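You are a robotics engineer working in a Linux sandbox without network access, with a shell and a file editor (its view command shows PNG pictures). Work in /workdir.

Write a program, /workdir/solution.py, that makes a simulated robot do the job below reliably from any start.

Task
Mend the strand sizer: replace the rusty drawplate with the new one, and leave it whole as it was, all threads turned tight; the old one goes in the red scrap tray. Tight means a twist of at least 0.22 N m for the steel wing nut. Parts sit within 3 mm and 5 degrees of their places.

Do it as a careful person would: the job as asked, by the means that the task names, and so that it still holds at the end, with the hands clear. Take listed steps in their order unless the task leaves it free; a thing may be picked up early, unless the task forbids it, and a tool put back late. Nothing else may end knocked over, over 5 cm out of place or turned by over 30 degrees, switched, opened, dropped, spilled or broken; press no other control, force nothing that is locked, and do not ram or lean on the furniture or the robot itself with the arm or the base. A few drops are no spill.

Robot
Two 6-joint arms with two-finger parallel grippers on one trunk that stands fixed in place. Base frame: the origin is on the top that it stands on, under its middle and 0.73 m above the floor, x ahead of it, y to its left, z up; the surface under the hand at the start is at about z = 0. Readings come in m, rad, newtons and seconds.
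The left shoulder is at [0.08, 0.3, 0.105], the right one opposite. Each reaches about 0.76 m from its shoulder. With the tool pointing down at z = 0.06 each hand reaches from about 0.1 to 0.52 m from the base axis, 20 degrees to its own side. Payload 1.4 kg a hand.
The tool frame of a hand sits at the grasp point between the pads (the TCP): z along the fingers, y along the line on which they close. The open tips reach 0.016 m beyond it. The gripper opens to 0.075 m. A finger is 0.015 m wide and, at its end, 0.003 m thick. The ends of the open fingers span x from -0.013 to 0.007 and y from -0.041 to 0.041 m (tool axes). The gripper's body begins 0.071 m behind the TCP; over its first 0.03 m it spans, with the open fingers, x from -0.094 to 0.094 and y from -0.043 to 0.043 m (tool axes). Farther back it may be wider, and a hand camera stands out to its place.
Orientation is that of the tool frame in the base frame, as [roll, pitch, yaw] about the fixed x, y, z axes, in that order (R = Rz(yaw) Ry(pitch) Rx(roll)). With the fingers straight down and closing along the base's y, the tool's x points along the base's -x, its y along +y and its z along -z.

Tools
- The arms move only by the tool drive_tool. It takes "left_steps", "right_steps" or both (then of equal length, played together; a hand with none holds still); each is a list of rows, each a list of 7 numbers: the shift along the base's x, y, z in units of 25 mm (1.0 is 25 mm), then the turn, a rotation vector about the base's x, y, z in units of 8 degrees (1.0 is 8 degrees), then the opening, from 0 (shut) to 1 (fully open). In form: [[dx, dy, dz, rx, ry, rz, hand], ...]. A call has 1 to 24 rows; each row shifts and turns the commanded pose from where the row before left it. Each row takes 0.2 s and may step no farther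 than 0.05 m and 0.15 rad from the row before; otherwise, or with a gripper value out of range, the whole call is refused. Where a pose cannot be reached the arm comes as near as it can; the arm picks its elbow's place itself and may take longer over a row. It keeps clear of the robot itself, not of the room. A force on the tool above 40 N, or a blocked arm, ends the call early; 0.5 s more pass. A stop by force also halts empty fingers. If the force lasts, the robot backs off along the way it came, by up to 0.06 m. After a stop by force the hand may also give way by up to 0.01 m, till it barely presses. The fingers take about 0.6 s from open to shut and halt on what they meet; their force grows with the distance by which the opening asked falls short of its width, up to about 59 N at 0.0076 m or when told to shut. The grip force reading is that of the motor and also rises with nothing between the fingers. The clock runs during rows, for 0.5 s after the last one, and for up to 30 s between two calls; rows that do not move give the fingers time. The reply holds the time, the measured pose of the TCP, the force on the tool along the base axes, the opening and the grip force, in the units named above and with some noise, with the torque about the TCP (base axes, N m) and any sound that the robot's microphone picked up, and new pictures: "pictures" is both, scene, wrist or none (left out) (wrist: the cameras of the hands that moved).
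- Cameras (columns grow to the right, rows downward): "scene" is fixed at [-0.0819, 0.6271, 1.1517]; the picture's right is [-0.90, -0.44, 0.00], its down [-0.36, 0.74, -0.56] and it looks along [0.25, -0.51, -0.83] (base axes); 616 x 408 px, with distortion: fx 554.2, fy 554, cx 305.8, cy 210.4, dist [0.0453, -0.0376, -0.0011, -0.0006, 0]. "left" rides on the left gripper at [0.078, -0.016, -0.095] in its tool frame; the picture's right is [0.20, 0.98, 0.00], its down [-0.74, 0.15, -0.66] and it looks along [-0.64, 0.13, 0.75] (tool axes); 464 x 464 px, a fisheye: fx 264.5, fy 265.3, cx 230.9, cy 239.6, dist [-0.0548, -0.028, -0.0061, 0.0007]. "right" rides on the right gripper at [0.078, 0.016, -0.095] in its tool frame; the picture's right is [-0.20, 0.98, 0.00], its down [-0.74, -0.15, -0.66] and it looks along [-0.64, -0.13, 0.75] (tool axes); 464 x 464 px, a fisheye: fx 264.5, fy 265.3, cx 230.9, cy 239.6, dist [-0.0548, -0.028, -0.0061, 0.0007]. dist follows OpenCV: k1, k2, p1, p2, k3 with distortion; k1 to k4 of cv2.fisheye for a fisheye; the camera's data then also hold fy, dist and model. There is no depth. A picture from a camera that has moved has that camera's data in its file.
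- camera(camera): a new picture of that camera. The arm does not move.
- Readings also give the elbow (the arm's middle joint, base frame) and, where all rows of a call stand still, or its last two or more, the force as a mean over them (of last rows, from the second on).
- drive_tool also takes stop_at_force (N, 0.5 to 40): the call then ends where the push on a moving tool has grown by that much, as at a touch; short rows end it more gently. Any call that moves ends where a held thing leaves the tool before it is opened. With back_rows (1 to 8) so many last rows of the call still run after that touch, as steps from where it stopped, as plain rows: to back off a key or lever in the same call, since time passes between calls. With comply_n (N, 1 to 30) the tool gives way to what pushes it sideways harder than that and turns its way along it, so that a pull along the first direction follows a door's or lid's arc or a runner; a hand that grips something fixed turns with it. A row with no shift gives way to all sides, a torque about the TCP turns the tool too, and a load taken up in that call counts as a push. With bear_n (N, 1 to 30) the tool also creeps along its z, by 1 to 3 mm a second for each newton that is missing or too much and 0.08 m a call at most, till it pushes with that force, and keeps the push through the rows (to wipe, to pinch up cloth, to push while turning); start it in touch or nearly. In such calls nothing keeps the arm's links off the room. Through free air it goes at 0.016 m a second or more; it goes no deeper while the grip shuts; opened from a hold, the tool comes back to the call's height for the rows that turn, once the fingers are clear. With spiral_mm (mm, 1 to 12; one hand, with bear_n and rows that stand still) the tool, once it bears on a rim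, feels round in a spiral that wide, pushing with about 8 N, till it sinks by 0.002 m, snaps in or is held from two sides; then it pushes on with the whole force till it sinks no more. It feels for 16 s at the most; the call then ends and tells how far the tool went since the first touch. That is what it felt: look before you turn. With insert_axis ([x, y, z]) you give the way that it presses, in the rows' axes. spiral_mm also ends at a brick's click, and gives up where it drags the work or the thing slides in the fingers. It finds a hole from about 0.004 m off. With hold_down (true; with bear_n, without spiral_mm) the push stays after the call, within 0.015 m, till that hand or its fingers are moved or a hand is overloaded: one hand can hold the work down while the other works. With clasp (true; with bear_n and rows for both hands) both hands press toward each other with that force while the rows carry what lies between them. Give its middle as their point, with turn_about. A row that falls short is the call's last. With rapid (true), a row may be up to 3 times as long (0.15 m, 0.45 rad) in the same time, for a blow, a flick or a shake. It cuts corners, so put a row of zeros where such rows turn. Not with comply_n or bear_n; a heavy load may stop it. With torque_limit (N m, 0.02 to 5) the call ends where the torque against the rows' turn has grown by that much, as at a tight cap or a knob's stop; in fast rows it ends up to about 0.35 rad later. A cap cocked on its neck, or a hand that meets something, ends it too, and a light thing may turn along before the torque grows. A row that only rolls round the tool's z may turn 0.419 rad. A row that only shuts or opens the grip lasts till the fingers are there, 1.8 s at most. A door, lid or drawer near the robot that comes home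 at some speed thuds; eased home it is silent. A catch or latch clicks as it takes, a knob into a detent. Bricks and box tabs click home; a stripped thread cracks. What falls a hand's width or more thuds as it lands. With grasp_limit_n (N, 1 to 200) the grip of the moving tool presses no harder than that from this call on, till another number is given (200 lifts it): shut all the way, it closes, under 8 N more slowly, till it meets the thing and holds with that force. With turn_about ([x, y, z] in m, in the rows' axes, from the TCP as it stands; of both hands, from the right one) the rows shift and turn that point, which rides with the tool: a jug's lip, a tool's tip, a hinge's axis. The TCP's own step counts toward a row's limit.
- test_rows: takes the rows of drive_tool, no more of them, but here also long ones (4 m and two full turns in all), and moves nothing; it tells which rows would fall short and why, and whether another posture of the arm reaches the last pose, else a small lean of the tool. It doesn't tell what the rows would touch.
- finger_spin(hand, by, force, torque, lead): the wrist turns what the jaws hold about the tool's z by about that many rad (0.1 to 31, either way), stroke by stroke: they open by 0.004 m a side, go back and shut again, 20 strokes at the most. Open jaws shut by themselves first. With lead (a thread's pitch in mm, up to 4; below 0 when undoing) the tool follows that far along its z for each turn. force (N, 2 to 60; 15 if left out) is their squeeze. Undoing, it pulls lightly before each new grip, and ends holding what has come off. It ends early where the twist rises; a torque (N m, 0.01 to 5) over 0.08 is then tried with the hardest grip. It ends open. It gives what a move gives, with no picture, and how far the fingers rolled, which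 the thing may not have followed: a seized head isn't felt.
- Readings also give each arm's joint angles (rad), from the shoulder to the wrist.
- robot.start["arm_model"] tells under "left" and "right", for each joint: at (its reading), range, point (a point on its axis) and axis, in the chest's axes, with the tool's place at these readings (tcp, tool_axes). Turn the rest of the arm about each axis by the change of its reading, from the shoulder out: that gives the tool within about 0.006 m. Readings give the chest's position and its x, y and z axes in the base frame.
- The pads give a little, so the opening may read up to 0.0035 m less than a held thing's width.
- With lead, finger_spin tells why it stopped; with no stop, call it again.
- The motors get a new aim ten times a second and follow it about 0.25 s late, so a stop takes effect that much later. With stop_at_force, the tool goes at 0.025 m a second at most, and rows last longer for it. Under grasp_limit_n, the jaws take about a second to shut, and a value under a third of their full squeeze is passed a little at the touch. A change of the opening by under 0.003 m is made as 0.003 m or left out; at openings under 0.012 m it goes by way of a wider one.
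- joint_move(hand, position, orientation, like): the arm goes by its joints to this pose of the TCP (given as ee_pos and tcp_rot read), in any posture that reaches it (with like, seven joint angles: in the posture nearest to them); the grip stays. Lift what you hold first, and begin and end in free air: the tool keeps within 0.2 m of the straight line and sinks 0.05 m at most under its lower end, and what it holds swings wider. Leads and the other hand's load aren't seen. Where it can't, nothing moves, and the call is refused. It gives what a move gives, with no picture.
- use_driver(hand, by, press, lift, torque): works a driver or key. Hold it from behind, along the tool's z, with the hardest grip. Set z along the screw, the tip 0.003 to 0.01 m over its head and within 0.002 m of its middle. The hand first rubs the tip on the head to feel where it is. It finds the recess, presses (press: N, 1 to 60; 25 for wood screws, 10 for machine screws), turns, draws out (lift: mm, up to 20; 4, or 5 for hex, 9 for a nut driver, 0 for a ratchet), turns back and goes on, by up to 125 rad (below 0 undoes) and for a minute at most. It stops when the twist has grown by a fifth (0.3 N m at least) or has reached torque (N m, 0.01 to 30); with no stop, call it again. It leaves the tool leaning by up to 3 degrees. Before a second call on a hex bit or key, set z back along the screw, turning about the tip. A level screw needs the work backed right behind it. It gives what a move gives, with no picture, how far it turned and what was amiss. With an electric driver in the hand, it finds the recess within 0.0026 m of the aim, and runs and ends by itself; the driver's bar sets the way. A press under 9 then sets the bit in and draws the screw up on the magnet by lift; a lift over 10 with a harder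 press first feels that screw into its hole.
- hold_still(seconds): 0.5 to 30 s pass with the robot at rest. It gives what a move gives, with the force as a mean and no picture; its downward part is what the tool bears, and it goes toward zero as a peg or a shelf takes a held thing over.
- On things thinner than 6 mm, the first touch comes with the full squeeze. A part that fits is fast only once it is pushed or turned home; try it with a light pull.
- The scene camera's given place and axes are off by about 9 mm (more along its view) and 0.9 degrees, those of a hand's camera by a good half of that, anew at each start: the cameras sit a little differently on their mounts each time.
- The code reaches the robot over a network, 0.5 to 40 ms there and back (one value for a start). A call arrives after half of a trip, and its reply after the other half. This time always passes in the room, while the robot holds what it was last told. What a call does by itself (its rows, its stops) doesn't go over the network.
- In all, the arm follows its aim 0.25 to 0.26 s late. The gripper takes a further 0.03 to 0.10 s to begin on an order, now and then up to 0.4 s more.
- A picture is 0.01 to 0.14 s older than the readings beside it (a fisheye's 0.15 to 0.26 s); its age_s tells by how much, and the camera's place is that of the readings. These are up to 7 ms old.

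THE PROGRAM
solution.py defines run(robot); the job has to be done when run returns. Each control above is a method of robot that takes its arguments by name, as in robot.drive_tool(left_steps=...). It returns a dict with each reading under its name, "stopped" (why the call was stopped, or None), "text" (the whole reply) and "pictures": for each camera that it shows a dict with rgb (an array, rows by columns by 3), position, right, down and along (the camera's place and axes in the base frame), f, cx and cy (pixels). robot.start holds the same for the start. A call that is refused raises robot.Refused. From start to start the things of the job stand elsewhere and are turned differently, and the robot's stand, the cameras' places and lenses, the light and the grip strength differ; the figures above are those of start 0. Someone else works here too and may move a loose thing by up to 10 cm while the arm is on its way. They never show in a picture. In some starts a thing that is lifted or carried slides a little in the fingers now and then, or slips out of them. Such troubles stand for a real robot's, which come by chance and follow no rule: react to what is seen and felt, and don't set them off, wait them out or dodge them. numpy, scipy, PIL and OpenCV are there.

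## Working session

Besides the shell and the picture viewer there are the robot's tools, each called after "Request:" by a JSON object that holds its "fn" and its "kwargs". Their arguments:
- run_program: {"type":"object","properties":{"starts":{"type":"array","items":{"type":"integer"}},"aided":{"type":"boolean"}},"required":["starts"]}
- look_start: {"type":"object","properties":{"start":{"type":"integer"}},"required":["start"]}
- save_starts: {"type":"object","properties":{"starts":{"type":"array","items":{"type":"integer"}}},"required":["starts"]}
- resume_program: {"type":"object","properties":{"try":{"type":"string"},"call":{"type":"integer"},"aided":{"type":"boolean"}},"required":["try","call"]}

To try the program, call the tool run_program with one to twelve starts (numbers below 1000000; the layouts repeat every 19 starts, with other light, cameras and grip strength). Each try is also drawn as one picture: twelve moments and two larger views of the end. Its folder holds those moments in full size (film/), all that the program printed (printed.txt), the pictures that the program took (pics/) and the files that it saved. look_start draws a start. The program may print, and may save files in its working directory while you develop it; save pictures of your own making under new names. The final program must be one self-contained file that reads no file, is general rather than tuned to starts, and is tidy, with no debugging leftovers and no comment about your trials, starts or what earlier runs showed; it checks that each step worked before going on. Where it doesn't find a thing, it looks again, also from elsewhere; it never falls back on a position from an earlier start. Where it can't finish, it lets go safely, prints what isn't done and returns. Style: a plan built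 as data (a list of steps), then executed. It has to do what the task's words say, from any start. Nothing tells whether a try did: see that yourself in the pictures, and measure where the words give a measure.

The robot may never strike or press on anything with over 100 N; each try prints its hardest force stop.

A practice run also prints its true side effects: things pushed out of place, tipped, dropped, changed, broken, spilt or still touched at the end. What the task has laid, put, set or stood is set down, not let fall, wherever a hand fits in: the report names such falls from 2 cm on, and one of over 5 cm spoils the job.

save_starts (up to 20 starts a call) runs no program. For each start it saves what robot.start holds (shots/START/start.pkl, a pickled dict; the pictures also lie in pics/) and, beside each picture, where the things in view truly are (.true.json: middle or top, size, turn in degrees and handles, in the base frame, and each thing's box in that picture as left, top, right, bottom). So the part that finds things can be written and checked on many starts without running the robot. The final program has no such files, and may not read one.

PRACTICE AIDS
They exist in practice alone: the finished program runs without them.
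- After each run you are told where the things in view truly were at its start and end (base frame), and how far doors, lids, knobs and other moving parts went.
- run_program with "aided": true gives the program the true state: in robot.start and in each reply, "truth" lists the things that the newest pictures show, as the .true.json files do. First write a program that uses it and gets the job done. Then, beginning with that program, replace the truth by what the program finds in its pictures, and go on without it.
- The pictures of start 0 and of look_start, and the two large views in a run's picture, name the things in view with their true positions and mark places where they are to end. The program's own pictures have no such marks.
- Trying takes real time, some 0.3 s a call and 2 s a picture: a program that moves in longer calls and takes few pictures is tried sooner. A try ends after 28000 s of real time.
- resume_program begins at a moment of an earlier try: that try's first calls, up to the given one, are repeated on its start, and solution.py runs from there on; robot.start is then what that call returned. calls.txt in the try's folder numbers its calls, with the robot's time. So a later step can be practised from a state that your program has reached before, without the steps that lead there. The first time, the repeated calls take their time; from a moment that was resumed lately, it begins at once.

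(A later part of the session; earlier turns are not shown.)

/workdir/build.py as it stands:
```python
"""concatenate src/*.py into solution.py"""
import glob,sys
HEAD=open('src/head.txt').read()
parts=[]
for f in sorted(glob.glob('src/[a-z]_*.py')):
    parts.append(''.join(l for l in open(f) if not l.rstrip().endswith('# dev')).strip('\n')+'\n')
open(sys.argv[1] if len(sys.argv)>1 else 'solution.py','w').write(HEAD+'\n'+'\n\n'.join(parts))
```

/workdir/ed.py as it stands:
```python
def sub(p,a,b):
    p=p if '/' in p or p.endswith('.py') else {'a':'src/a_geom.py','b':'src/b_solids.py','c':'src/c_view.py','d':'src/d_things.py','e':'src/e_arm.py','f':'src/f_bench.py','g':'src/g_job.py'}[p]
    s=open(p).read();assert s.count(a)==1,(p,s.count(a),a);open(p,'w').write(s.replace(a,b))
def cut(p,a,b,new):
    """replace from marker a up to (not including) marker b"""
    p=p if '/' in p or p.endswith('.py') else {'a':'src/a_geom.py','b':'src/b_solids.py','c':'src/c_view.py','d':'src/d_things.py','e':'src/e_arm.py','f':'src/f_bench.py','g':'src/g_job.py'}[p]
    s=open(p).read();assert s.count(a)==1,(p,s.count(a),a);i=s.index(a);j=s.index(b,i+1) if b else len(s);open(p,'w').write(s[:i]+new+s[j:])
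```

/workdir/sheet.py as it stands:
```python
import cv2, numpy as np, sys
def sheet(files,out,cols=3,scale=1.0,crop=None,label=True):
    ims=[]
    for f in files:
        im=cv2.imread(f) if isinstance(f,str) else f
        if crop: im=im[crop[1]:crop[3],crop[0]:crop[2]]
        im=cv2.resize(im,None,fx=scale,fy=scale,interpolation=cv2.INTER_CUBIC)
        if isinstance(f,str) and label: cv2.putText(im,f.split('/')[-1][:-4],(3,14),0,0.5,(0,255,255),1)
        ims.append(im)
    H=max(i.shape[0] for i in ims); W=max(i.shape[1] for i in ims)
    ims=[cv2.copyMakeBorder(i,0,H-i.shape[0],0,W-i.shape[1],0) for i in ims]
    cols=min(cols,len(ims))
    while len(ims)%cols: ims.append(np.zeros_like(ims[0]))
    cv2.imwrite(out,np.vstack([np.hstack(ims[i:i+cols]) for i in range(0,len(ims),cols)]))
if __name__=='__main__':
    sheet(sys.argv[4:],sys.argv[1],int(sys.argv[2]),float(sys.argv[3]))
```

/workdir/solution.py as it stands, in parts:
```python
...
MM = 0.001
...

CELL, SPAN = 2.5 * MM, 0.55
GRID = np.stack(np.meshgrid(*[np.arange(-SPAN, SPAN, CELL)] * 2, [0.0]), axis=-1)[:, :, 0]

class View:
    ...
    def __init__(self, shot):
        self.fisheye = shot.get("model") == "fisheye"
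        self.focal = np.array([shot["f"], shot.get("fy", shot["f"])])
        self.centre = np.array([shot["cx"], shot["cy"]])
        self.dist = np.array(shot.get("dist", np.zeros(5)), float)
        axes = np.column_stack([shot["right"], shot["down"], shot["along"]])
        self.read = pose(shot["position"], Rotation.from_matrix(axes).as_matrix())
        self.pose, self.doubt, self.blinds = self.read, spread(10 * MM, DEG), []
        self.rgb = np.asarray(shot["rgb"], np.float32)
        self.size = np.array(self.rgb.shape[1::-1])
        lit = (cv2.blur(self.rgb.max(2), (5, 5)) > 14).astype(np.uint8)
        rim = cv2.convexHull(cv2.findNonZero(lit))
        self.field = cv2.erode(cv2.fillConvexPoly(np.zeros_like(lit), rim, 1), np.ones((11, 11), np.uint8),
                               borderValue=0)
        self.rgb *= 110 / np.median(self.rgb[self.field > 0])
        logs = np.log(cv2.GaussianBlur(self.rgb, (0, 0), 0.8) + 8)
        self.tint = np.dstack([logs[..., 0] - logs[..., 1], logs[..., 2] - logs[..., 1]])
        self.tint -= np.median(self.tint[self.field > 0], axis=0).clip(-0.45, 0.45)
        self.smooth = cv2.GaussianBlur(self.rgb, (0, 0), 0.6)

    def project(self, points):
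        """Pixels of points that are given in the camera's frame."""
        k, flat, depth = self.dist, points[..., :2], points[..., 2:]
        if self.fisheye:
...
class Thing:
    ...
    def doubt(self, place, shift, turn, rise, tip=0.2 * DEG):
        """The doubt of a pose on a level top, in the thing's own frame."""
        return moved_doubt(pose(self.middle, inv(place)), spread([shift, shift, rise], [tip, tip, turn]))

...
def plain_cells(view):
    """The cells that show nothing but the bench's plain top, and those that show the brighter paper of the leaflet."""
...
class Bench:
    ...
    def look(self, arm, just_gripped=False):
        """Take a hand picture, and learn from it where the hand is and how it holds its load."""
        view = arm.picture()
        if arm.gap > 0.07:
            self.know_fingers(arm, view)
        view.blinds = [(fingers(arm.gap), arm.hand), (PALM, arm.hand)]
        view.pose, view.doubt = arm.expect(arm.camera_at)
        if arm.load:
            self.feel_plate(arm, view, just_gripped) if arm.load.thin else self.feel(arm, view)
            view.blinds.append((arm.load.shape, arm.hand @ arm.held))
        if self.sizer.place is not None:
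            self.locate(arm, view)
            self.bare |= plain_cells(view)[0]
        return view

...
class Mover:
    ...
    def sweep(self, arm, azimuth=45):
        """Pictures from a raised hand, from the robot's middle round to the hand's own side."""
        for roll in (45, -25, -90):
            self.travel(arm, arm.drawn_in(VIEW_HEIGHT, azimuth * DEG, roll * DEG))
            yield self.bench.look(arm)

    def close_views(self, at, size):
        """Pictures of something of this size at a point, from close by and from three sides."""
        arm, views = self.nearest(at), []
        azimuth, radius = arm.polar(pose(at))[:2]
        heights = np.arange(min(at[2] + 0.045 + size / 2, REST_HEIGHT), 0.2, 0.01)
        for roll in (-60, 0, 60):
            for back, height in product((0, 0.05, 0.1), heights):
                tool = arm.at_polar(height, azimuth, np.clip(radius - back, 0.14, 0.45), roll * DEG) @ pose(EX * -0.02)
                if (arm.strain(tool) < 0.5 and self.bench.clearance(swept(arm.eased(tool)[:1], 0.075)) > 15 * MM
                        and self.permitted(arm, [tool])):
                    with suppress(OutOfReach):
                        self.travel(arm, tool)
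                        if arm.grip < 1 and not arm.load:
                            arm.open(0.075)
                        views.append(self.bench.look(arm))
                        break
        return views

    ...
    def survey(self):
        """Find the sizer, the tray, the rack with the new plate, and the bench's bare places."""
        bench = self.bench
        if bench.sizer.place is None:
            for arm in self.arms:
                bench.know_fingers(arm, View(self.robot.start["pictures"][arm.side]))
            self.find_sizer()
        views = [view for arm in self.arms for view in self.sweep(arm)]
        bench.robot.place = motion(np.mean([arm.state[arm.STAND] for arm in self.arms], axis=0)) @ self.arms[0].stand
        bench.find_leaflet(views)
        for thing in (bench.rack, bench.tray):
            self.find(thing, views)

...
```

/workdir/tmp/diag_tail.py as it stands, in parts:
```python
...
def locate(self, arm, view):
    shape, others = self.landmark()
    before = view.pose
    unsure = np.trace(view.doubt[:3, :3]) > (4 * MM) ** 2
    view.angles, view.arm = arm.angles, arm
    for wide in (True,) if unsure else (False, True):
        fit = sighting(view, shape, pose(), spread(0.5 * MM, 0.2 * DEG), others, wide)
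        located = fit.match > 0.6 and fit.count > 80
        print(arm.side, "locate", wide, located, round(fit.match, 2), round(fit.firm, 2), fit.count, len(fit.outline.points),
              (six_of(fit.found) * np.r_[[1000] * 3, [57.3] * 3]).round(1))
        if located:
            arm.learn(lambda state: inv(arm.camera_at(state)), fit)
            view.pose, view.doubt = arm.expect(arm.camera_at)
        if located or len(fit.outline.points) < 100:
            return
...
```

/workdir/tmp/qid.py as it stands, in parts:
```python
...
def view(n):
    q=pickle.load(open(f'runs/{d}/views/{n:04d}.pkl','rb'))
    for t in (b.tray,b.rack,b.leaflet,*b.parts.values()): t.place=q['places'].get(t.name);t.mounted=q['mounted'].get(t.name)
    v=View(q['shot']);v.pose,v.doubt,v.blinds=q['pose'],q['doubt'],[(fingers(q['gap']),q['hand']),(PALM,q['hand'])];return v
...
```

Request:
{"fn": "run_program", "kwargs": {"starts": [275,271,272,273,274,276,277,280]}}

```text
start 275: the program ran to its end; ended at 40 s after 25 calls; force stops 0; side effects: none; picture: runs/053_start275/film.png
truly, at the start (base frame, m): new drawplate middle [0.28, -0.19, 0.034], turned -90.0 degrees; green clamp bar middle [0.28, 0.06, 0.088], turned -90.0 degrees; brass collar middle [0.28, 0.134, 0.103], turned -90.0 degrees; brass collar middle [0.28, -0.014, 0.103], turned -90.0 degrees; steel wing nut middle [0.28, 0.134, 0.122], turned -90.0 degrees; steel wing nut middle [0.28, -0.014, 0.122], turned -90.0 degrees; rusty drawplate middle [0.28, 0.06, 0.052], turned -90.0 degrees; sizer scrap top [0.3, 0.32, 0.004], turned -90.0 degrees; red scrap tray middle [0.3, 0.32, 0.015], turned -90.0 degrees; leaflet middle [0.565, 0.17, 0.133], turned -74.0 degrees
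truly, at the end (base frame, m): new drawplate middle [0.28, -0.19, 0.034], turned -90.0 degrees; green clamp bar middle [0.28, 0.06, 0.088], turned -90.0 degrees; brass collar middle [0.28, 0.134, 0.103], turned -90.0 degrees; brass collar middle [0.28, -0.014, 0.103], turned -90.0 degrees; steel wing nut middle [0.28, 0.134, 0.122], turned -90.0 degrees; steel wing nut middle [0.28, -0.014, 0.122], turned -90.0 degrees; rusty drawplate middle [0.28, 0.06, 0.052], turned -90.0 degrees; sizer scrap top [0.3, 0.32, 0.004], turned -90.0 degrees; red scrap tray middle [0.3, 0.32, 0.015], turned -90.0 degrees; leaflet middle [0.565, 0.17, 0.133], turned -74.0 degrees
left locate True True 0.89 0.88 428 488 [ 42.4 -44.5   5.6  -0.6  -2.4  -4.9]
left locate False False 0.07 0.02 69 609 [ 1.7  0.9  0.1 -0.  -0.1  0.1]
left locate True True 0.94 0.85 499 564 [ 8.7  6.8 -0.2 -0.3  0.   3.5]
left locate False True 0.92 0.81 529 599 [-0.8 -1.6 -2.3 -0.2  0.3  1.5]
right locate True False 0.52 0.49 228 358 [ 37.5 -18.6  -4.    0.7   2.4  -1.7]
right locate True True 0.82 0.71 330 377 [ 51.3 -19.9  -0.3   1.5   2.1  -4.8]
right locate True True 0.82 0.63 312 380 [-5.1  0.1 -2.2 -0.3  0.7  1.1]
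   plate rack -
   plate rack left 0.54 0.52 179 [   0.7 -250.1   -0.5] late [   9.3 -248.4    0.6] doubt 1.6
   plate rack -
   plate rack right 0.86 0.86 408 [  30.3 -269.2   -5.5] late [   2.7 -246.5    2.4] doubt 33.4
   plate rack right 0.84 0.81 363 [  -0.  -250.5    0.8] late [-1.000e-01 -2.506e+02  1.200e+00] doubt 4.0
   plate rack right 0.75 0.74 405 [   0.8 -250.1    0. ] late [   0.8 -250.1    0. ] doubt 2.4
   scrap tray -
   scrap tray left 0.86 0.71 138 [ 19.1 261.3  -0.7] late [ 18.2 263.3  -0.5] doubt 1.6
   scrap tray left 0.97 0.92 101 [ 18.5 260.1  -2.2] late [ 16.3 261.4  -2.4] doubt 1.2
   scrap tray -
   scrap tray right 0.69 0.68 26 [ 28.4 267.2  -6. ] late [ 36.6 266.6  -2.8] doubt 4.0
   scrap tray -
rack [  30.3 -269.2   -5.5] tray [ 18.5 260.1  -2.2]

start 271: the program ran to its end; ended at 39 s after 21 calls; force stops 0; side effects: none; picture: runs/053_start271/film.png
truly, at the start (base frame, m): new drawplate middle [0.28, -0.24, 0.034], turned -90.0 degrees; green clamp bar middle [0.28, 0.01, 0.088], turned -90.0 degrees; brass collar middle [0.28, 0.084, 0.103], turned -90.0 degrees; brass collar middle [0.28, -0.064, 0.103], turned -90.0 degrees; steel wing nut middle [0.28, 0.084, 0.122], turned -90.0 degrees; steel wing nut middle [0.28, -0.064, 0.122], turned -90.0 degrees; rusty drawplate middle [0.28, 0.01, 0.052], turned -90.0 degrees; sizer scrap top [0.3, 0.27, 0.004], turned -90.0 degrees; red scrap tray middle [0.3, 0.27, 0.015], turned -90.0 degrees; leaflet middle [0.594, 0.038, 0.133], turned -100.0 degrees
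truly, at the end (base frame, m): new drawplate middle [0.28, -0.24, 0.034], turned -90.0 degrees; green clamp bar middle [0.28, 0.01, 0.088], turned -90.0 degrees; brass collar middle [0.28, 0.084, 0.103], turned -90.0 degrees; brass collar middle [0.28, -0.064, 0.103], turned -90.0 degrees; steel wing nut middle [0.28, 0.084, 0.122], turned -90.0 degrees; steel wing nut middle [0.28, -0.064, 0.122], turned -90.0 degrees; rusty drawplate middle [0.28, 0.01, 0.052], turned -90.0 degrees; sizer scrap top [0.3, 0.27, 0.004], turned -90.0 degrees; red scrap tray middle [0.3, 0.27, 0.015], turned -90.0 degrees; leaflet middle [0.594, 0.038, 0.133], turned -100.0 degrees
left locate True True 0.78 0.71 338 440 [-11.7 -47.5  21.7  -5.5  -2.7  -2.1]
left locate False True 0.94 0.89 479 553 [ 8.3  2.3 -0.9  0.  -0.5  1.5]
left locate False True 0.96 0.81 464 498 [-0.1  2.2 -3.6  0.4 -0.   0.5]
right locate True True 0.89 0.87 419 485 [-16.8 -13.9  -9.9  -1.4   1.6   1.7]
right locate False False 0.12 0.06 73 520 [ 2.6 -0.7  0.4  0.  -0.1 -0.1]
right locate True True 0.89 0.83 465 521 [ 8.2 -8.5  0.6 -0.   0.2 -2.8]
right locate False True 0.94 0.85 416 468 [-1.7  1.6 -1.9  0.   0.4 -0.8]
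   plate rack -
   plate rack -
   plate rack -
   plate rack right 0.97 0.93 433 [   0.4 -251.1    0.8] late [   5.2 -245.7    0.8] doubt 2.2
   plate rack right 0.84 0.71 388 [  -1.3 -250.9    0.8] late [-2.000e-01 -2.521e+02  1.200e+00] doubt 1.7
   plate rack right 0.8 0.66 378 [  -2.4 -250.1    0.3] late [  -2.4 -250.1    0.3] doubt 1.4
   scrap tray left 0.83 0.69 165 [ 20.2 259.4  -1.2] late [ 20.5 257.5  -0.7] doubt 3.1
   scrap tray left 0.8 0.68 134 [ 19.7 259.8  -0.7] late [ 19.7 259.3  -0.3] doubt 1.7
   scrap tray left 0.85 0.71 121 [ 20.  260.3  -2. ] late [ 19.8 260.9  -2.1] doubt 1.3
   scrap tray -
   scrap tray right 0.74 0.46 41 [ 28.3 259.8  -2. ] late [ 34.2 258.3  -0.9] doubt 1.7
   scrap tray -
rack [   0.4 -251.1    0.8] tray [ 20.2 259.4  -1.2]

start 272: the program ran to its end; ended at 40 s after 23 calls; force stops 0; side effects: none; picture: runs/053_start272/film.png
truly, at the start (base frame, m): new drawplate middle [0.23, -0.29, 0.034], turned -90.0 degrees; green clamp bar middle [0.23, -0.04, 0.088], turned -90.0 degrees; brass collar middle [0.23, 0.034, 0.103], turned -90.0 degrees; brass collar middle [0.23, -0.114, 0.103], turned -90.0 degrees; steel wing nut middle [0.23, 0.034, 0.122], turned -90.0 degrees; steel wing nut middle [0.23, -0.114, 0.122], turned -90.0 degrees; rusty drawplate middle [0.23, -0.04, 0.052], turned -90.0 degrees; sizer scrap top [0.25, 0.22, 0.004], turned -90.0 degrees; red scrap tray middle [0.25, 0.22, 0.015], turned -90.0 degrees; leaflet middle [0.502, -0.111, 0.133], turned -74.0 degrees; narrow key stave middle [0.335, 0.72, 0.073], turned 180.0 degrees
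truly, at the end (base frame, m): new drawplate middle [0.23, -0.29, 0.034], turned -90.0 degrees; green clamp bar middle [0.23, -0.04, 0.088], turned -90.0 degrees; brass collar middle [0.23, 0.034, 0.103], turned -90.0 degrees; brass collar middle [0.23, -0.114, 0.103], turned -90.0 degrees; steel wing nut middle [0.23, 0.034, 0.122], turned -90.0 degrees; steel wing nut middle [0.23, -0.114, 0.122], turned -90.0 degrees; rusty drawplate middle [0.23, -0.04, 0.052], turned -90.0 degrees; sizer scrap top [0.25, 0.22, 0.004], turned -90.0 degrees; red scrap tray middle [0.25, 0.22, 0.015], turned -90.0 degrees; leaflet middle [0.502, -0.111, 0.133], turned -74.0 degrees
left locate True True 0.89 0.86 331 399 [  3.4 -24.3   5.1  -2.8   3.4   2.4]
left locate False True 0.89 0.89 487 561 [ 7.8  1.5  0.2 -0.4 -0.1  1.7]
left locate False True 0.96 0.92 275 320 [ 0.3  0.5 -0.9 -0.1  0.   0.3]
right locate True True 0.91 0.84 411 523 [15.9  4.8  4.2  2.3 -1.2  0.2]
right locate False False 0.27 0.15 190 599 [ 4.7 -1.9  0.2  0.2 -0.1 -0.6]
right locate True True 0.87 0.83 528 601 [ 8.8 -2.4  0.1  0.1 -0.2 -2.9]
right locate False True 0.92 0.88 327 390 [ 0.8  1.2 -1.4 -0.1  0.1 -0.7]
   plate rack -
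   plate rack -
   plate rack -
   plate rack right 1.0 0.97 357 [ 2.000e-01 -2.506e+02  8.000e-01] late [   4.6 -249.2    1. ] doubt 1.6
   plate rack right 0.93 0.93 453 [  -1.  -250.6    0.4] late [  -1.7 -251.     0.5] doubt 1.2
   plate rack right 0.94 0.55 240 [-1.800e+00 -2.504e+02 -2.000e-01] late [-1.800e+00 -2.504e+02 -2.000e-01] doubt 1.3
   scrap tray left 0.96 0.93 194 [ 20.  259.7  -0.9] late [ 21.  258.7   0.4] doubt 2.8
   scrap tray left 0.86 0.74 171 [ 1.860e+01  2.601e+02 -2.000e-01] late [1.810e+01 2.601e+02 1.000e-01] doubt 1.5
   scrap tray left 0.95 0.94 169 [ 17.6 260.2  -1.2] late [ 17.6 260.5  -1.2] doubt 1.6
   scrap tray -
   scrap tray right 0.89 0.85 60 [ 20.9 262.3  -2. ] late [ 25.2 261.6  -1.7] doubt 1.2
   scrap tray -
rack [  -1.  -250.6    0.4] tray [ 20.  259.7  -0.9]

start 273: the program ran to its end; ended at 40 s after 21 calls; force stops 0; side effects: none; picture: runs/053_start273/film.png
truly, at the start (base frame, m): new drawplate middle [0.23, -0.34, 0.034], turned -90.0 degrees; green clamp bar middle [0.23, -0.09, 0.088], turned -90.0 degrees; brass collar middle [0.23, -0.016, 0.103], turned -90.0 degrees; brass collar middle [0.23, -0.164, 0.103], turned -90.0 degrees; steel wing nut middle [0.23, -0.016, 0.122], turned -90.0 degrees; steel wing nut middle [0.23, -0.164, 0.122], turned -90.0 degrees; rusty drawplate middle [0.23, -0.09, 0.052], turned -90.0 degrees; sizer scrap top [0.25, 0.17, 0.004], turned -90.0 degrees; red scrap tray middle [0.25, 0.17, 0.015], turned -90.0 degrees; leaflet middle [0.493, -0.006, 0.133], turned -101.0 degrees; narrow key stave middle [0.335, 0.67, 0.073], turned 180.0 degrees
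truly, at the end (base frame, m): new drawplate middle [0.23, -0.34, 0.034], turned -90.0 degrees; green clamp bar middle [0.23, -0.09, 0.088], turned -90.0 degrees; brass collar middle [0.23, -0.016, 0.103], turned -90.0 degrees; brass collar middle [0.23, -0.164, 0.103], turned -90.0 degrees; steel wing nut middle [0.23, -0.016, 0.122], turned -90.0 degrees; steel wing nut middle [0.23, -0.164, 0.122], turned -90.0 degrees; rusty drawplate middle [0.23, -0.09, 0.052], turned -90.0 degrees; sizer scrap top [0.25, 0.17, 0.004], turned -90.0 degrees; red scrap tray middle [0.25, 0.17, 0.015], turned -90.0 degrees; leaflet middle [0.493, -0.006, 0.133], turned -101.0 degrees; narrow key stave middle [0.335, 0.67, 0.073], turned 180.0 degrees
left locate True True 0.78 0.74 314 455 [-26.6  15.7  -8.6   1.2   3.8   1.7]
left locate True True 0.78 0.77 400 518 [15.   3.4 -1.1 -0.4 -0.4  2.6]
left locate False False 0.57 0.53 164 295 [-1.9  0.3 -1.2  0.1  0.2  0. ]
left locate True True 0.65 0.6 178 293 [-1.1 -0.3 -3.8  0.2  0.4  0.5]
right locate True True 0.83 0.7 490 687 [-23.9  -9.1  -4.1  -1.2   1.2  -3.6]
right locate False True 0.97 0.94 544 579 [ 3.3  1.2  0.2  0.2  0.3 -1.1]
right locate False True 0.82 0.83 476 562 [-0.5 -0.7 -2.  -0.1  0.4 -0.6]
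   plate rack -
   plate rack -
   plate rack -
   plate rack -
   plate rack right 0.76 0.31 349 [-7.0e-01 -2.5e+02  2.0e-01] late [   0.3 -249.3    0.8] doubt 1.1
   plate rack -
   scrap tray left 0.9 0.89 195 [ 19.9 257.5  -2.8] late [ 1.980e+01  2.555e+02 -1.000e-01] doubt 4.1
   scrap tray left 0.83 0.7 165 [ 17.9 259.   -1.5] late [ 18.4 259.7  -0.8] doubt 2.3
   scrap tray left 0.83 0.7 168 [ 16.  259.3  -2.5] late [ 16.  259.9  -2.7] doubt 2.2
   scrap tray right 0.87 0.8 42 [ 19.1 262.1  -1.6] late [ 13.6 264.   -0.3] doubt 1.3
   scrap tray right 0.84 0.7 70 [ 20.3 262.2  -1.7] late [2.08e+01 2.63e+02 2.00e-01] doubt 1.1
   scrap tray -
rack [-7.0e-01 -2.5e+02  2.0e-01] tray [ 19.9 257.5  -2.8]

start 274: the program ran to its end; ended at 38 s after 23 calls; force stops 0; side effects: none; picture: runs/053_start274/film.png
truly, at the start (base frame, m): new drawplate middle [0.28, -0.29, 0.034], turned -90.0 degrees; green clamp bar middle [0.28, -0.04, 0.088], turned -90.0 degrees; brass collar middle [0.28, 0.034, 0.103], turned -90.0 degrees; brass collar middle [0.28, -0.114, 0.103], turned -90.0 degrees; steel wing nut middle [0.28, 0.034, 0.122], turned -90.0 degrees; steel wing nut middle [0.28, -0.114, 0.122], turned -90.0 degrees; rusty drawplate middle [0.28, -0.04, 0.052], turned -90.0 degrees; sizer scrap top [0.3, 0.22, 0.004], turned -90.0 degrees; red scrap tray middle [0.3, 0.22, 0.015], turned -90.0 degrees; leaflet middle [0.545, -0.004, 0.133], turned -79.0 degrees; narrow key stave middle [0.385, 0.72, 0.073], turned 180.0 degrees
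truly, at the end (base frame, m): new drawplate middle [0.28, -0.29, 0.034], turned -90.0 degrees; green clamp bar middle [0.28, -0.04, 0.088], turned -90.0 degrees; brass collar middle [0.28, 0.034, 0.103], turned -90.0 degrees; brass collar middle [0.28, -0.114, 0.103], turned -90.0 degrees; steel wing nut middle [0.28, 0.034, 0.122], turned -90.0 degrees; steel wing nut middle [0.28, -0.114, 0.122], turned -90.0 degrees; rusty drawplate middle [0.28, -0.04, 0.052], turned -90.0 degrees; sizer scrap top [0.3, 0.22, 0.004], turned -90.0 degrees; red scrap tray middle [0.3, 0.22, 0.015], turned -90.0 degrees; leaflet middle [0.545, -0.004, 0.133], turned -79.0 degrees
left locate True False 0.58 0.45 234 383 [16.6 16.3 13.2 -2.6 -1.2  2.1]
left locate True True 0.93 0.92 334 379 [30.8 22.   8.9 -2.  -1.6  4.9]
left locate True True 0.87 0.76 291 369 [-7.1  0.6 -2.9  0.4  0.4 -2. ]
right locate True True 0.83 0.78 456 560 [17.9 10.6 -7.3 -2.3  0.4 -1.8]
right locate False True 0.88 0.76 523 592 [ 4.6 -2.6  0.3  0.1  0.2 -1.5]
right locate False True 0.94 0.86 582 639 [ 0.3  0.6 -2.6 -0.   0.4 -1.5]
   plate rack -
   plate rack -
   plate rack -
   plate rack right 1.0 0.98 299 [   0.6 -250.7    0.5] late [   7.2 -246.4    1.8] doubt 2.0
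   plate rack right 0.9 0.82 361 [  -0.9 -251.1    0.5] late [   3.1 -251.     1.3] doubt 1.7
   plate rack right 0.7 0.43 256 [  -1.6 -251.     0.3] late [  -1.6 -251.     0.3] doubt 1.3
   scrap tray left 0.81 0.67 167 [ 27.7 274.5  -0.5] late [ 21.3 253.2   0.3] doubt 33.4
   scrap tray left 0.82 0.66 146 [ 20.5 259.5  -1.1] late [ 1.930e+01  2.599e+02 -1.000e-01] doubt 3.8
   scrap tray left 0.78 0.65 138 [ 22.2 260.   -1.2] late [ 22.2 259.4  -1.3] doubt 2.1
   scrap tray right 1.0 0.99 25 [ 20.  261.7  -1.2] late [7.400e+00 2.664e+02 1.000e-01] doubt 2.0
   scrap tray right 0.85 0.69 72 [ 22.4 262.1  -3. ] late [ 19.6 262.5  -1.5] doubt 1.7
   scrap tray -
rack [   0.6 -250.7    0.5] tray [ 27.7 274.5  -0.5]

start 276: the program ran to its end; ended at 37 s after 21 calls; force stops 0; side effects: none; picture: runs/053_start276/film.png
truly, at the start (base frame, m): new drawplate middle [0.28, -0.29, 0.034], turned -90.0 degrees; green clamp bar middle [0.28, -0.04, 0.088], turned -90.0 degrees; brass collar middle [0.28, 0.034, 0.103], turned -90.0 degrees; brass collar middle [0.28, -0.114, 0.103], turned -90.0 degrees; steel wing nut middle [0.28, 0.034, 0.122], turned -90.0 degrees; steel wing nut middle [0.28, -0.114, 0.122], turned -90.0 degrees; rusty drawplate middle [0.28, -0.04, 0.052], turned -90.0 degrees; sizer scrap top [0.3, 0.22, 0.004], turned -90.0 degrees; red scrap tray middle [0.3, 0.22, 0.015], turned -90.0 degrees; leaflet middle [0.542, -0.168, 0.133], turned -95.0 degrees; narrow key stave middle [0.385, 0.72, 0.073], turned 180.0 degrees
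truly, at the end (base frame, m): new drawplate middle [0.28, -0.29, 0.034], turned -90.0 degrees; green clamp bar middle [0.28, -0.04, 0.088], turned -90.0 degrees; brass collar middle [0.28, 0.034, 0.103], turned -90.0 degrees; brass collar middle [0.28, -0.114, 0.103], turned -90.0 degrees; steel wing nut middle [0.28, 0.034, 0.122], turned -90.0 degrees; steel wing nut middle [0.28, -0.114, 0.122], turned -90.0 degrees; rusty drawplate middle [0.28, -0.04, 0.052], turned -90.0 degrees; sizer scrap top [0.3, 0.22, 0.004], turned -90.0 degrees; red scrap tray middle [0.3, 0.22, 0.015], turned -90.0 degrees; leaflet middle [0.542, -0.168, 0.133], turned -95.0 degrees
left locate True True 0.85 0.82 307 378 [ 0.6 -2.8  8.4 -1.2 -1.6 -1.6]
left locate True False 0.49 0.52 203 423 [13.2  8.3  5.8 -1.5 -1.4  1.9]
left locate True True 0.8 0.72 326 396 [13.8 10.5  3.4 -0.8 -1.2  2.6]
right locate True True 0.87 0.84 415 492 [11.  15.4  3.7  0.4 -2.  -2.4]
right locate False True 0.88 0.78 517 593 [ 3.8 -1.   0.5  0.1  0.1 -1. ]
right locate False True 0.96 0.88 508 556 [-1.4 -0.2 -2.7 -0.2  0.2  0.1]
   plate rack -
   plate rack -
   plate rack -
   plate rack right 0.85 0.85 337 [ 4.000e-01 -2.504e+02  2.000e-01] late [   1.3 -249.     0.8] doubt 2.1
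   plate rack right 0.85 0.76 361 [  -0.6 -250.5    0.4] late [  -1.  -250.5    0.9] doubt 1.6
   plate rack right 0.71 0.6 294 [-3.000e-01 -2.502e+02  1.000e-01] late [-3.000e-01 -2.502e+02  1.000e-01] doubt 1.3
   scrap tray left 0.84 0.7 170 [ 20.4 259.7  -1.5] late [ 22.3 255.7  -0.4] doubt 4.3
   scrap tray left 0.81 0.66 141 [ 18.4 268.3  -1.4] late [ 1.66e+01  2.62e+02 -2.00e-01] doubt 4.9
   scrap tray left 0.72 0.58 124 [ 15.5 260.3  -3.1] late [ 15.3 261.8  -3.1] doubt 2.7
   scrap tray right 1.0 1.0 15 [ 19.3 259.2   1.6] late [ 16.3 260.7   2.7] doubt 2.1
   scrap tray right 0.76 0.53 50 [ 26.7 260.3  -2. ] late [3.09e+01 2.60e+02 1.00e-01] doubt 1.6
   scrap tray -
rack [ 4.000e-01 -2.504e+02  2.000e-01] tray [ 20.4 259.7  -1.5]

start 277: the program ran to its end; ended at 37 s after 22 calls; force stops 0; side effects: none; picture: runs/053_start277/film.png
truly, at the start (base frame, m): new drawplate middle [0.18, -0.39, 0.034], turned -90.0 degrees; green clamp bar middle [0.18, -0.14, 0.088], turned -90.0 degrees; brass collar middle [0.18, -0.066, 0.103], turned -90.0 degrees; brass collar middle [0.18, -0.214, 0.103], turned -90.0 degrees; steel wing nut middle [0.18, -0.066, 0.122], turned -90.0 degrees; steel wing nut middle [0.18, -0.214, 0.122], turned -90.0 degrees; rusty drawplate middle [0.18, -0.14, 0.052], turned -90.0 degrees; sizer scrap top [0.2, 0.12, 0.004], turned -90.0 degrees; leaflet middle [0.429, -0.275, 0.133], turned -82.0 degrees; red scrap tray middle [0.2, 0.12, 0.015], turned -90.0 degrees; narrow key stave middle [0.285, 0.62, 0.073], turned 180.0 degrees; narrow key stave middle [0.285, 0.715, 0.073], turned 180.0 degrees
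truly, at the end (base frame, m): new drawplate middle [0.18, -0.39, 0.034], turned -90.0 degrees; green clamp bar middle [0.18, -0.14, 0.088], turned -90.0 degrees; brass collar middle [0.18, -0.066, 0.103], turned -90.0 degrees; brass collar middle [0.18, -0.214, 0.103], turned -90.0 degrees; steel wing nut middle [0.18, -0.066, 0.122], turned -90.0 degrees; steel wing nut middle [0.18, -0.214, 0.122], turned -90.0 degrees; rusty drawplate middle [0.18, -0.14, 0.052], turned -90.0 degrees; sizer scrap top [0.2, 0.12, 0.004], turned -90.0 degrees; leaflet middle [0.429, -0.275, 0.133], turned -82.0 degrees; red scrap tray middle [0.2, 0.12, 0.015], turned -90.0 degrees
left locate True True 0.99 0.96 118 130 [-28.9  10.3  10.7  -1.3   1.8  -0.3]
left locate True True 0.79 0.72 265 355 [17.3  1.7  6.  -2.1 -0.7  2.3]
left locate False False 0.37 0.0 16 61 [-0.4  1.3 -0.9  0.1  0.  -0. ]
right locate True True 0.78 0.5 413 542 [-24.5  37.   -0.6   2.6   0.8  -4.7]
right locate False True 0.62 0.61 307 555 [ 0.4  3.   0.6  0.2  0.2 -0.5]
right locate False False 0.34 0.27 169 500 [-0.1  0.3 -0.8 -0.  -0.  -0.8]
right locate True True 0.9 0.68 499 559 [-0.7 -0.2 -1.7  0.1  1.  -2.3]
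   plate rack -
   plate rack -
   plate rack -
   plate rack -
   plate rack right 0.8 0.26 267 [  -3.1 -250.     0.5] late [   6.9 -249.9    1.1] doubt 1.3
   plate rack right 0.63 0.28 180 [-1.000e+00 -2.493e+02 -1.000e-01] late [-1.000e+00 -2.493e+02 -1.000e-01] doubt 1.0
   scrap tray left 0.72 0.56 135 [ 20.  261.   -2.9] late [ 19.7 260.2   2. ] doubt 9.3
   scrap tray left 0.88 0.85 182 [ 17.8 258.3  -1.7] late [ 18.7 258.   -1.6] doubt 3.7
   scrap tray left 0.71 0.51 155 [ 15.  260.9  -3.7] late [ 15.3 261.   -3.7] doubt 3.8
   scrap tray right 0.71 0.6 41 [ 18.2 261.7  -1.9] late [8.500e+00 2.631e+02 1.000e-01] doubt 1.2
   scrap tray right 0.73 0.63 85 [ 21.1 262.4  -3. ] late [ 12.8 263.   -0.3] doubt 1.3
   scrap tray -
rack [  -3.1 -250.     0.5] tray [ 17.8 258.3  -1.7]

start 280: the program ran to its end; ended at 38 s after 21 calls; force stops 0; side effects: none; picture: runs/053_start280/film.png
truly, at the start (base frame, m): new drawplate middle [0.23, -0.29, 0.034], turned -90.0 degrees; green clamp bar middle [0.23, -0.04, 0.088], turned -90.0 degrees; brass collar middle [0.23, 0.034, 0.103], turned -90.0 degrees; brass collar middle [0.23, -0.114, 0.103], turned -90.0 degrees; steel wing nut middle [0.23, 0.034, 0.122], turned -90.0 degrees; steel wing nut middle [0.23, -0.114, 0.122], turned -90.0 degrees; rusty drawplate middle [0.23, -0.04, 0.052], turned -90.0 degrees; sizer scrap top [0.25, 0.22, 0.004], turned -90.0 degrees; red scrap tray middle [0.25, 0.22, 0.015], turned -90.0 degrees; leaflet middle [0.488, -0.02, 0.133], turned -99.0 degrees; narrow key stave middle [0.335, 0.72, 0.073], turned 180.0 degrees
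truly, at the end (base frame, m): new drawplate middle [0.23, -0.29, 0.034], turned -90.0 degrees; green clamp bar middle [0.23, -0.04, 0.088], turned -90.0 degrees; brass collar middle [0.23, 0.034, 0.103], turned -90.0 degrees; brass collar middle [0.23, -0.114, 0.103], turned -90.0 degrees; steel wing nut middle [0.23, 0.034, 0.122], turned -90.0 degrees; steel wing nut middle [0.23, -0.114, 0.122], turned -90.0 degrees; rusty drawplate middle [0.23, -0.04, 0.052], turned -90.0 degrees; sizer scrap top [0.25, 0.22, 0.004], turned -90.0 degrees; red scrap tray middle [0.25, 0.22, 0.015], turned -90.0 degrees; leaflet middle [0.488, -0.02, 0.133], turned -99.0 degrees; narrow key stave middle [0.335, 0.72, 0.073], turned 180.0 degrees
left locate True True 0.91 0.87 336 452 [-6.5  3.5  3.4 -0.8 -0.2 -1.4]
left locate False False 0.13 0.0 130 594 [ 2.   2.4 -0.  -0.1 -0.1  0.3]
left locate True True 0.82 0.8 457 583 [12.1  2.5  0.3 -0.5 -0.   2.7]
left locate False True 0.76 0.42 161 295 [-4.2  0.5 -1.7  0.2  0.  -0.4]
right locate True True 0.87 0.79 375 502 [-2.7 42.2  7.6  3.  -2.6  3.8]
right locate False True 0.93 0.91 526 603 [ 2.6 -1.8  0.2  0.1  0.4 -0.9]
right locate False True 0.83 0.85 301 384 [-0.3  1.2 -0.6  0.1  0.4 -0.6]
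   plate rack -
   plate rack -
   plate rack -
   plate rack right 1.0 0.97 458 [ 2.000e-01 -2.503e+02  9.000e-01] late [   3.4 -249.4    1. ] doubt 1.9
   plate rack right 0.96 0.96 463 [  -0.5 -250.3    0.3] late [   1.1 -250.8    0.5] doubt 1.2
   plate rack right 0.86 0.47 261 [-1.400e+00 -2.489e+02 -2.000e-01] late [-1.400e+00 -2.489e+02 -2.000e-01] doubt 1.2
   scrap tray left 0.89 0.84 194 [ 20.7 257.6  -2.7] late [ 22.6 255.9  -1.4] doubt 2.7
   scrap tray left 0.83 0.69 164 [ 18.7 259.2  -2.2] late [ 18.6 259.6  -2.1] doubt 1.8
   scrap tray left 0.87 0.78 154 [ 18.3 260.1  -3.4] late [ 18.5 260.4  -3.5] doubt 1.7
   scrap tray right 1.0 1.0 21 [ 20.2 261.1  -1. ] late [ 13.5 262.3  -1.4] doubt 1.9
   scrap tray right 0.89 0.84 57 [ 19.4 260.6  -0.6] late [ 18.9 260.3  -0.5] doubt 1.2
   scrap tray -
rack [ 2.000e-01 -2.503e+02  9.000e-01] tray [ 20.7 257.6  -2.7]
```

```bash
cd /workdir && cp tmp/solution_052.py solution.py && export OMP_NUM_THREADS=1 OPENBLAS_NUM_THREADS=1 && cat runs/052_start280/printed.txt && timeout 120 python3 sheet.py tmp/s280.png 4 0.8 $(for n in 303 311 316 319 360 376 380 385 388 396; do echo runs/052_start280/pics/${n}_left.png; done); ls runs/052_start280/pics | grep left.png | awk -F_ '$1>=290 && $1<=420' | tr '\n' ' '
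```

```text
Trouble: the rusty plate is not where it was
The sizer is mended, and the rusty plate lies in the scrap tray.
291_left.png 294_left.png 303_left.png 311_left.png 316_left.png 319_left.png 321_left.png 324_left.png 326_left.png 328_left.png 332_left.png 334_left.png 336_left.png 360_left.png 362_left.png 364_left.png 368_left.png 370_left.png 372_left.png 376_left.png 380_left.png 383_left.png 385_left.png 388_left.png 396_left.png 
```

View /workdir/tmp/s280.png

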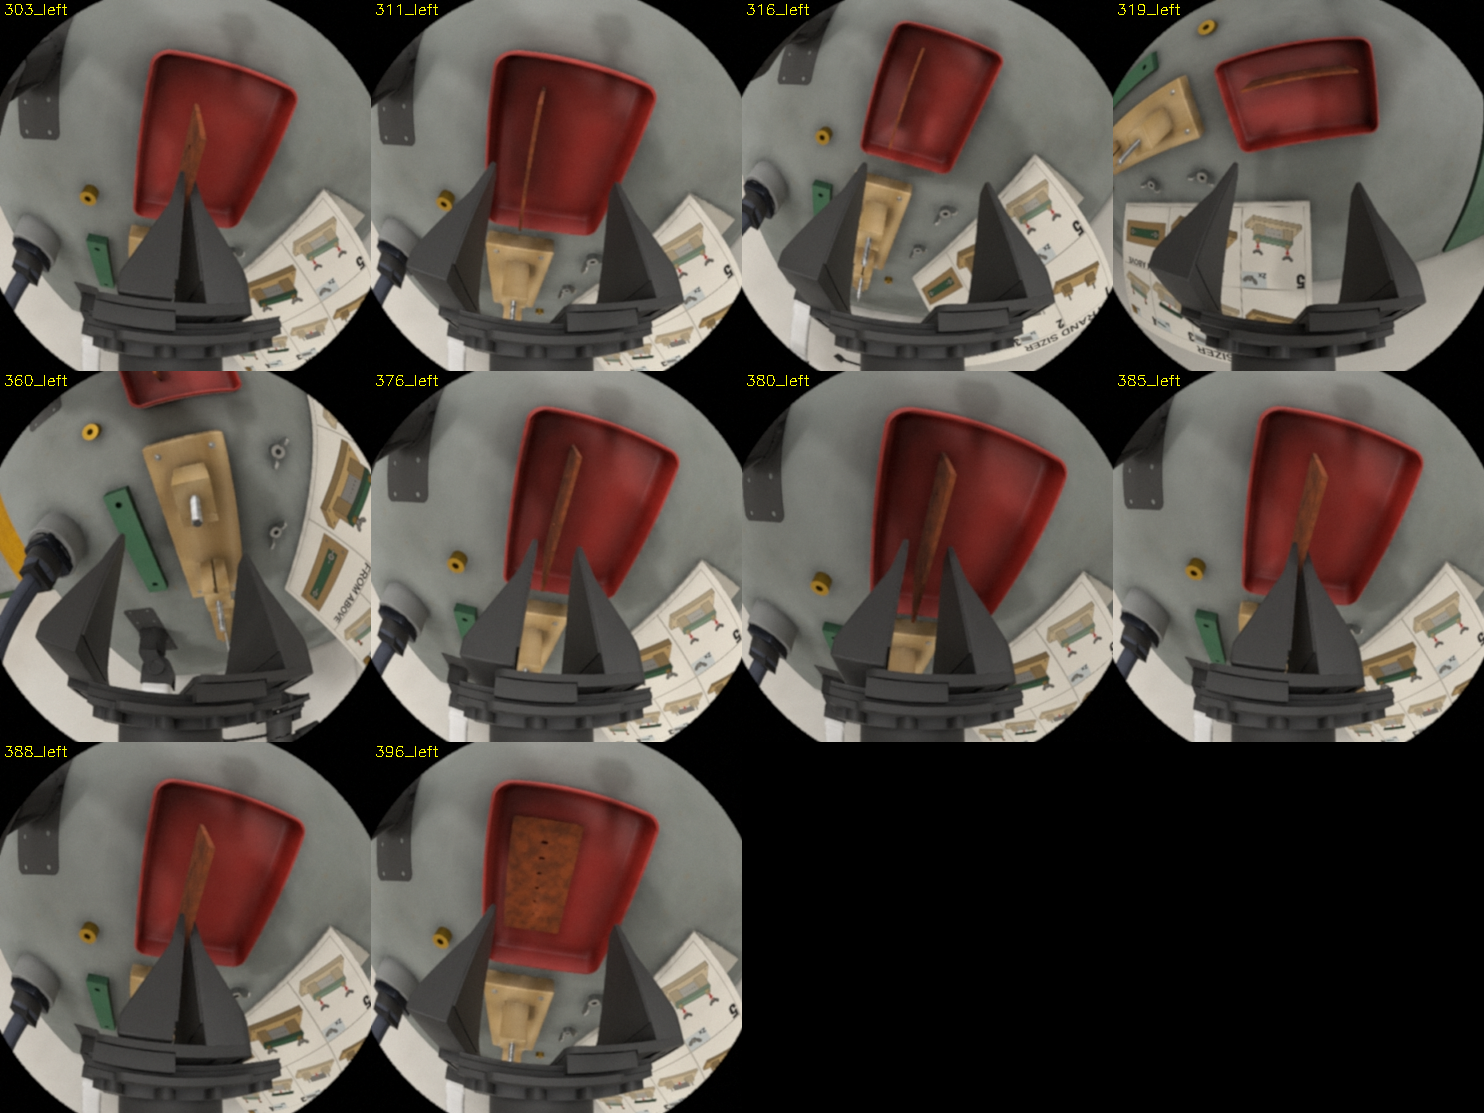

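```bash
cd /workdir && python3 - <<'E'
from ed import *
sub('c','''        self.smooth = cv2.GaussianBlur(self.rgb, (0, 0), 0.6)

''','''        self.smooth = cv2.GaussianBlur(self.rgb, (0, 0), 0.6)

    vagueness = property(lambda self: np.sqrt(np.trace(self.doubt[:3, :3])))

''')
sub('c','''CELL, SPAN = 2.5 * MM, 0.55
''','''VAGUE = 15 * MM  # a picture whose camera may be farther off than this is of no use for a map of the bench
CELL, SPAN = 2.5 * MM, 0.55
''')
sub('f','''        unsure = np.trace(view.doubt[:3, :3]) > (4 * MM) ** 2
        for wide in (True,) if unsure else (False, True):
''','''        for wide in (True,) if view.vagueness > 4 * MM else (False, True):
''')
sub('f','''            self.bare |= plain_cells(view)[0]
''','''            self.bare |= plain_cells(view)[0] & (view.vagueness < VAGUE)
''')
sub('g','''    def close_views(self, at, size):
''','''    def sure_sweep(self, arm):
        """A sweep, made anew if it began before the sizer had shown where the hand is."""
        views = list(self.sweep(arm))
        return views if all(view.vagueness < VAGUE for view in views) else list(self.sweep(arm))

    def close_views(self, at, size):
''')
sub('g','''        views = [view for arm in self.arms for view in self.sweep(arm)]
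        bench.robot''','''        views = [view for arm in self.arms for view in self.sure_sweep(arm)]
        bench.robot''')
E
python3 build.py tmp/solution_054.py && diff tmp/solution_052.py tmp/solution_054.py; cat tmp/solution_054.py tmp/diag_tail.py > solution.py
```

```text
185a186
> VAGUE = 15 * MM  # a picture whose camera may be farther off than this is of no use for a map of the bench
212a214,215
>     vagueness = property(lambda self: np.sqrt(np.trace(self.doubt[:3, :3])))
> 
1050c1053
<             self.bare |= plain_cells(view)[0]
---
>             self.bare |= plain_cells(view)[0] & (view.vagueness < VAGUE)
1055,1056c1058
<         unsure = np.trace(view.doubt[:3, :3]) > (4 * MM) ** 2
<         for wide in (True,) if unsure else (False, True):
---
>         for wide in (True,) if view.vagueness > 4 * MM else (False, True):
1384a1387,1391
>     def sure_sweep(self, arm):
>         """A sweep, made anew if it began before the sizer had shown where the hand is."""
>         views = list(self.sweep(arm))
>         return views if all(view.vagueness < VAGUE for view in views) else list(self.sweep(arm))
> 
1436c1443
<         views = [view for arm in self.arms for view in self.sweep(arm)]
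---
>         views = [view for arm in self.arms for view in self.sure_sweep(arm)]
```

Request:
{"fn": "run_program", "kwargs": {"starts": [275,274]}}

```text
start 275: the program ran to its end; ended at 42 s after 27 calls; force stops 0; side effects: none; picture: runs/054_start275/film.png
truly, at the start (base frame, m): new drawplate middle [0.28, -0.19, 0.034], turned -90.0 degrees; green clamp bar middle [0.28, 0.06, 0.088], turned -90.0 degrees; brass collar middle [0.28, 0.134, 0.103], turned -90.0 degrees; brass collar middle [0.28, -0.014, 0.103], turned -90.0 degrees; steel wing nut middle [0.28, 0.134, 0.122], turned -90.0 degrees; steel wing nut middle [0.28, -0.014, 0.122], turned -90.0 degrees; rusty drawplate middle [0.28, 0.06, 0.052], turned -90.0 degrees; sizer scrap top [0.3, 0.32, 0.004], turned -90.0 degrees; red scrap tray middle [0.3, 0.32, 0.015], turned -90.0 degrees; leaflet middle [0.565, 0.17, 0.133], turned -74.0 degrees
truly, at the end (base frame, m): new drawplate middle [0.28, -0.19, 0.034], turned -90.0 degrees; green clamp bar middle [0.28, 0.06, 0.088], turned -90.0 degrees; brass collar middle [0.28, 0.134, 0.103], turned -90.0 degrees; brass collar middle [0.28, -0.014, 0.103], turned -90.0 degrees; steel wing nut middle [0.28, 0.134, 0.122], turned -90.0 degrees; steel wing nut middle [0.28, -0.014, 0.122], turned -90.0 degrees; rusty drawplate middle [0.28, 0.06, 0.052], turned -90.0 degrees; sizer scrap top [0.3, 0.32, 0.004], turned -90.0 degrees; red scrap tray middle [0.3, 0.32, 0.015], turned -90.0 degrees; leaflet middle [0.565, 0.17, 0.133], turned -74.0 degrees
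left locate True True 0.89 0.87 432 490 [ 42.1 -45.1   5.4  -0.5  -2.5  -5. ]
left locate False False 0.27 0.03 155 585 [ 4.4  0.4  1.6 -0.3 -0.3  0.6]
left locate True True 0.93 0.82 496 570 [ 6.6  6.2 -0.1 -0.6  0.2  2.2]
left locate False False 0.51 0.39 273 587 [ 0.6 -1.5 -0.8 -0.2  0.1  1. ]
left locate True True 0.96 0.88 527 584 [ 0.8 -2.1 -2.5 -0.3  0.4  2.2]
right locate True True 0.65 0.6 260 355 [ 35.8 -18.1  -2.9   1.1   2.3  -1.4]
right locate True True 0.79 0.73 376 439 [ 4.3 -3.1 -1.4 -0.2  0.  -0.9]
right locate False True 0.72 0.63 265 377 [ 4.3 -0.8  1.5  0.3  0.1 -0.7]
   plate rack -
   plate rack left 0.56 0.52 179 [   0.6 -250.6   -0.6] late [   5.  -249.     0.3] doubt 1.6
   plate rack -
   plate rack right 0.87 0.87 411 [ 2.000e-01 -2.506e+02  9.000e-01] late [   1.2 -248.8    0.6] doubt 4.7
   plate rack right 0.8 0.78 353 [  -0.3 -250.6    0.7] late [  -1.  -250.5    0.7] doubt 2.6
   plate rack right 0.85 0.85 418 [  -4.6 -249.6   -0.3] late [  -4.6 -249.6   -0.3] doubt 2.2
   scrap tray -
   scrap tray left 0.86 0.71 139 [ 19.5 260.9  -1. ] late [ 20.9 262.6  -0.4] doubt 1.6
   scrap tray left 0.94 0.91 95 [ 19.2 260.6  -2.5] late [ 16.  262.2  -2.8] doubt 1.2
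   scrap tray -
   scrap tray right 0.72 0.52 28 [ 26.8 263.4  -4.4] late [ 23.9 263.6  -5.6] doubt 2.6
   scrap tray -
rack [ 2.000e-01 -2.506e+02  9.000e-01] tray [ 19.5 260.9  -1. ]

start 274: the program ran to its end; ended at 48 s after 29 calls; force stops 0; side effects: none; picture: runs/054_start274/film.png
truly, at the start (base frame, m): new drawplate middle [0.28, -0.29, 0.034], turned -90.0 degrees; green clamp bar middle [0.28, -0.04, 0.088], turned -90.0 degrees; brass collar middle [0.28, 0.034, 0.103], turned -90.0 degrees; brass collar middle [0.28, -0.114, 0.103], turned -90.0 degrees; steel wing nut middle [0.28, 0.034, 0.122], turned -90.0 degrees; steel wing nut middle [0.28, -0.114, 0.122], turned -90.0 degrees; rusty drawplate middle [0.28, -0.04, 0.052], turned -90.0 degrees; sizer scrap top [0.3, 0.22, 0.004], turned -90.0 degrees; red scrap tray middle [0.3, 0.22, 0.015], turned -90.0 degrees; leaflet middle [0.545, -0.004, 0.133], turned -79.0 degrees; narrow key stave middle [0.385, 0.72, 0.073], turned 180.0 degrees
truly, at the end (base frame, m): new drawplate middle [0.28, -0.29, 0.034], turned -90.0 degrees; green clamp bar middle [0.28, -0.04, 0.088], turned -90.0 degrees; brass collar middle [0.28, 0.034, 0.103], turned -90.0 degrees; brass collar middle [0.28, -0.114, 0.103], turned -90.0 degrees; steel wing nut middle [0.28, 0.034, 0.122], turned -90.0 degrees; steel wing nut middle [0.28, -0.114, 0.122], turned -90.0 degrees; rusty drawplate middle [0.28, -0.04, 0.052], turned -90.0 degrees; sizer scrap top [0.3, 0.22, 0.004], turned -90.0 degrees; red scrap tray middle [0.3, 0.22, 0.015], turned -90.0 degrees; leaflet middle [0.545, -0.004, 0.133], turned -79.0 degrees
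left locate True False 0.53 0.37 231 385 [15.2 15.8 13.2 -2.7 -0.6  2. ]
left locate True True 0.94 0.94 345 385 [27.3 19.7  9.4 -2.  -1.7  4. ]
left locate True True 0.85 0.67 294 372 [-2.5  3.2 -2.4  0.4  0.3 -0.9]
left locate False False 0.51 0.49 177 416 [-6.2 -4.6  1.6 -0.2 -0.2 -0.8]
left locate True True 0.78 0.71 249 418 [-9.6 -3.9  2.7 -0.1 -0.3 -2.4]
left locate False True 0.92 0.93 411 472 [ 6.9  1.8  0.1 -0.  -0.1  1.4]
left locate False True 0.91 0.86 307 366 [-0.5 -0.1 -0.6 -0.   0.1  0.1]
right locate True True 0.85 0.8 466 554 [17.6 11.5 -6.1 -2.3  0.1 -1.5]
right locate False True 0.79 0.73 471 589 [ 5.7 -3.5 -0.2  0.1  0.1 -2.2]
right locate False True 0.78 0.22 500 626 [-1.9  1.7 -1.8 -0.   0.5 -0.6]
   plate rack -
   plate rack -
   plate rack -
   plate rack right 1.0 0.99 294 [   0.9 -250.7    0.3] late [   6.  -247.8    1.3] doubt 1.9
   plate rack right 0.89 0.8 368 [  -2.2 -250.7   -0. ] late [-8.000e-01 -2.517e+02  1.000e-01] doubt 1.8
   plate rack right 0.68 0.43 268 [-1.300e+00 -2.486e+02  2.000e-01] late [-1.300e+00 -2.486e+02  2.000e-01] doubt 1.5
   scrap tray left 0.82 0.68 171 [ 23.9 258.8  -1.2] late [ 24.9 255.7  -0.9] doubt 2.2
   scrap tray left 0.8 0.64 147 [ 19.6 259.7  -1.1] late [ 19.4 260.4  -0.7] doubt 1.7
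   scrap tray left 0.76 0.67 137 [ 19.1 259.5  -4.1] late [ 19.3 259.7  -4. ] doubt 1.5
   scrap tray right 1.0 0.99 25 [ 19.6 262.   -2. ] late [ 10.2 265.2  -1.5] doubt 1.9
   scrap tray right 0.84 0.67 68 [ 24.2 261.7  -3.8] late [ 28.1 260.6  -2.9] doubt 1.8
   scrap tray -
rack [   0.9 -250.7    0.3] tray [ 23.9 258.8  -1.2]
```

```bash
cd /workdir && python3 build.py && cmp solution.py tmp/solution_054.py && rm -rf tmp/src_054 && cp -r src tmp/src_054 && python3 -m py_compile solution.py && grep -n "# dev\|DEBUG\|open(" solution.py | grep -v "arm.open(\|taker.open(\|def open(" ; awk 'length>120' solution.py | wc -l
```

```text
0
```

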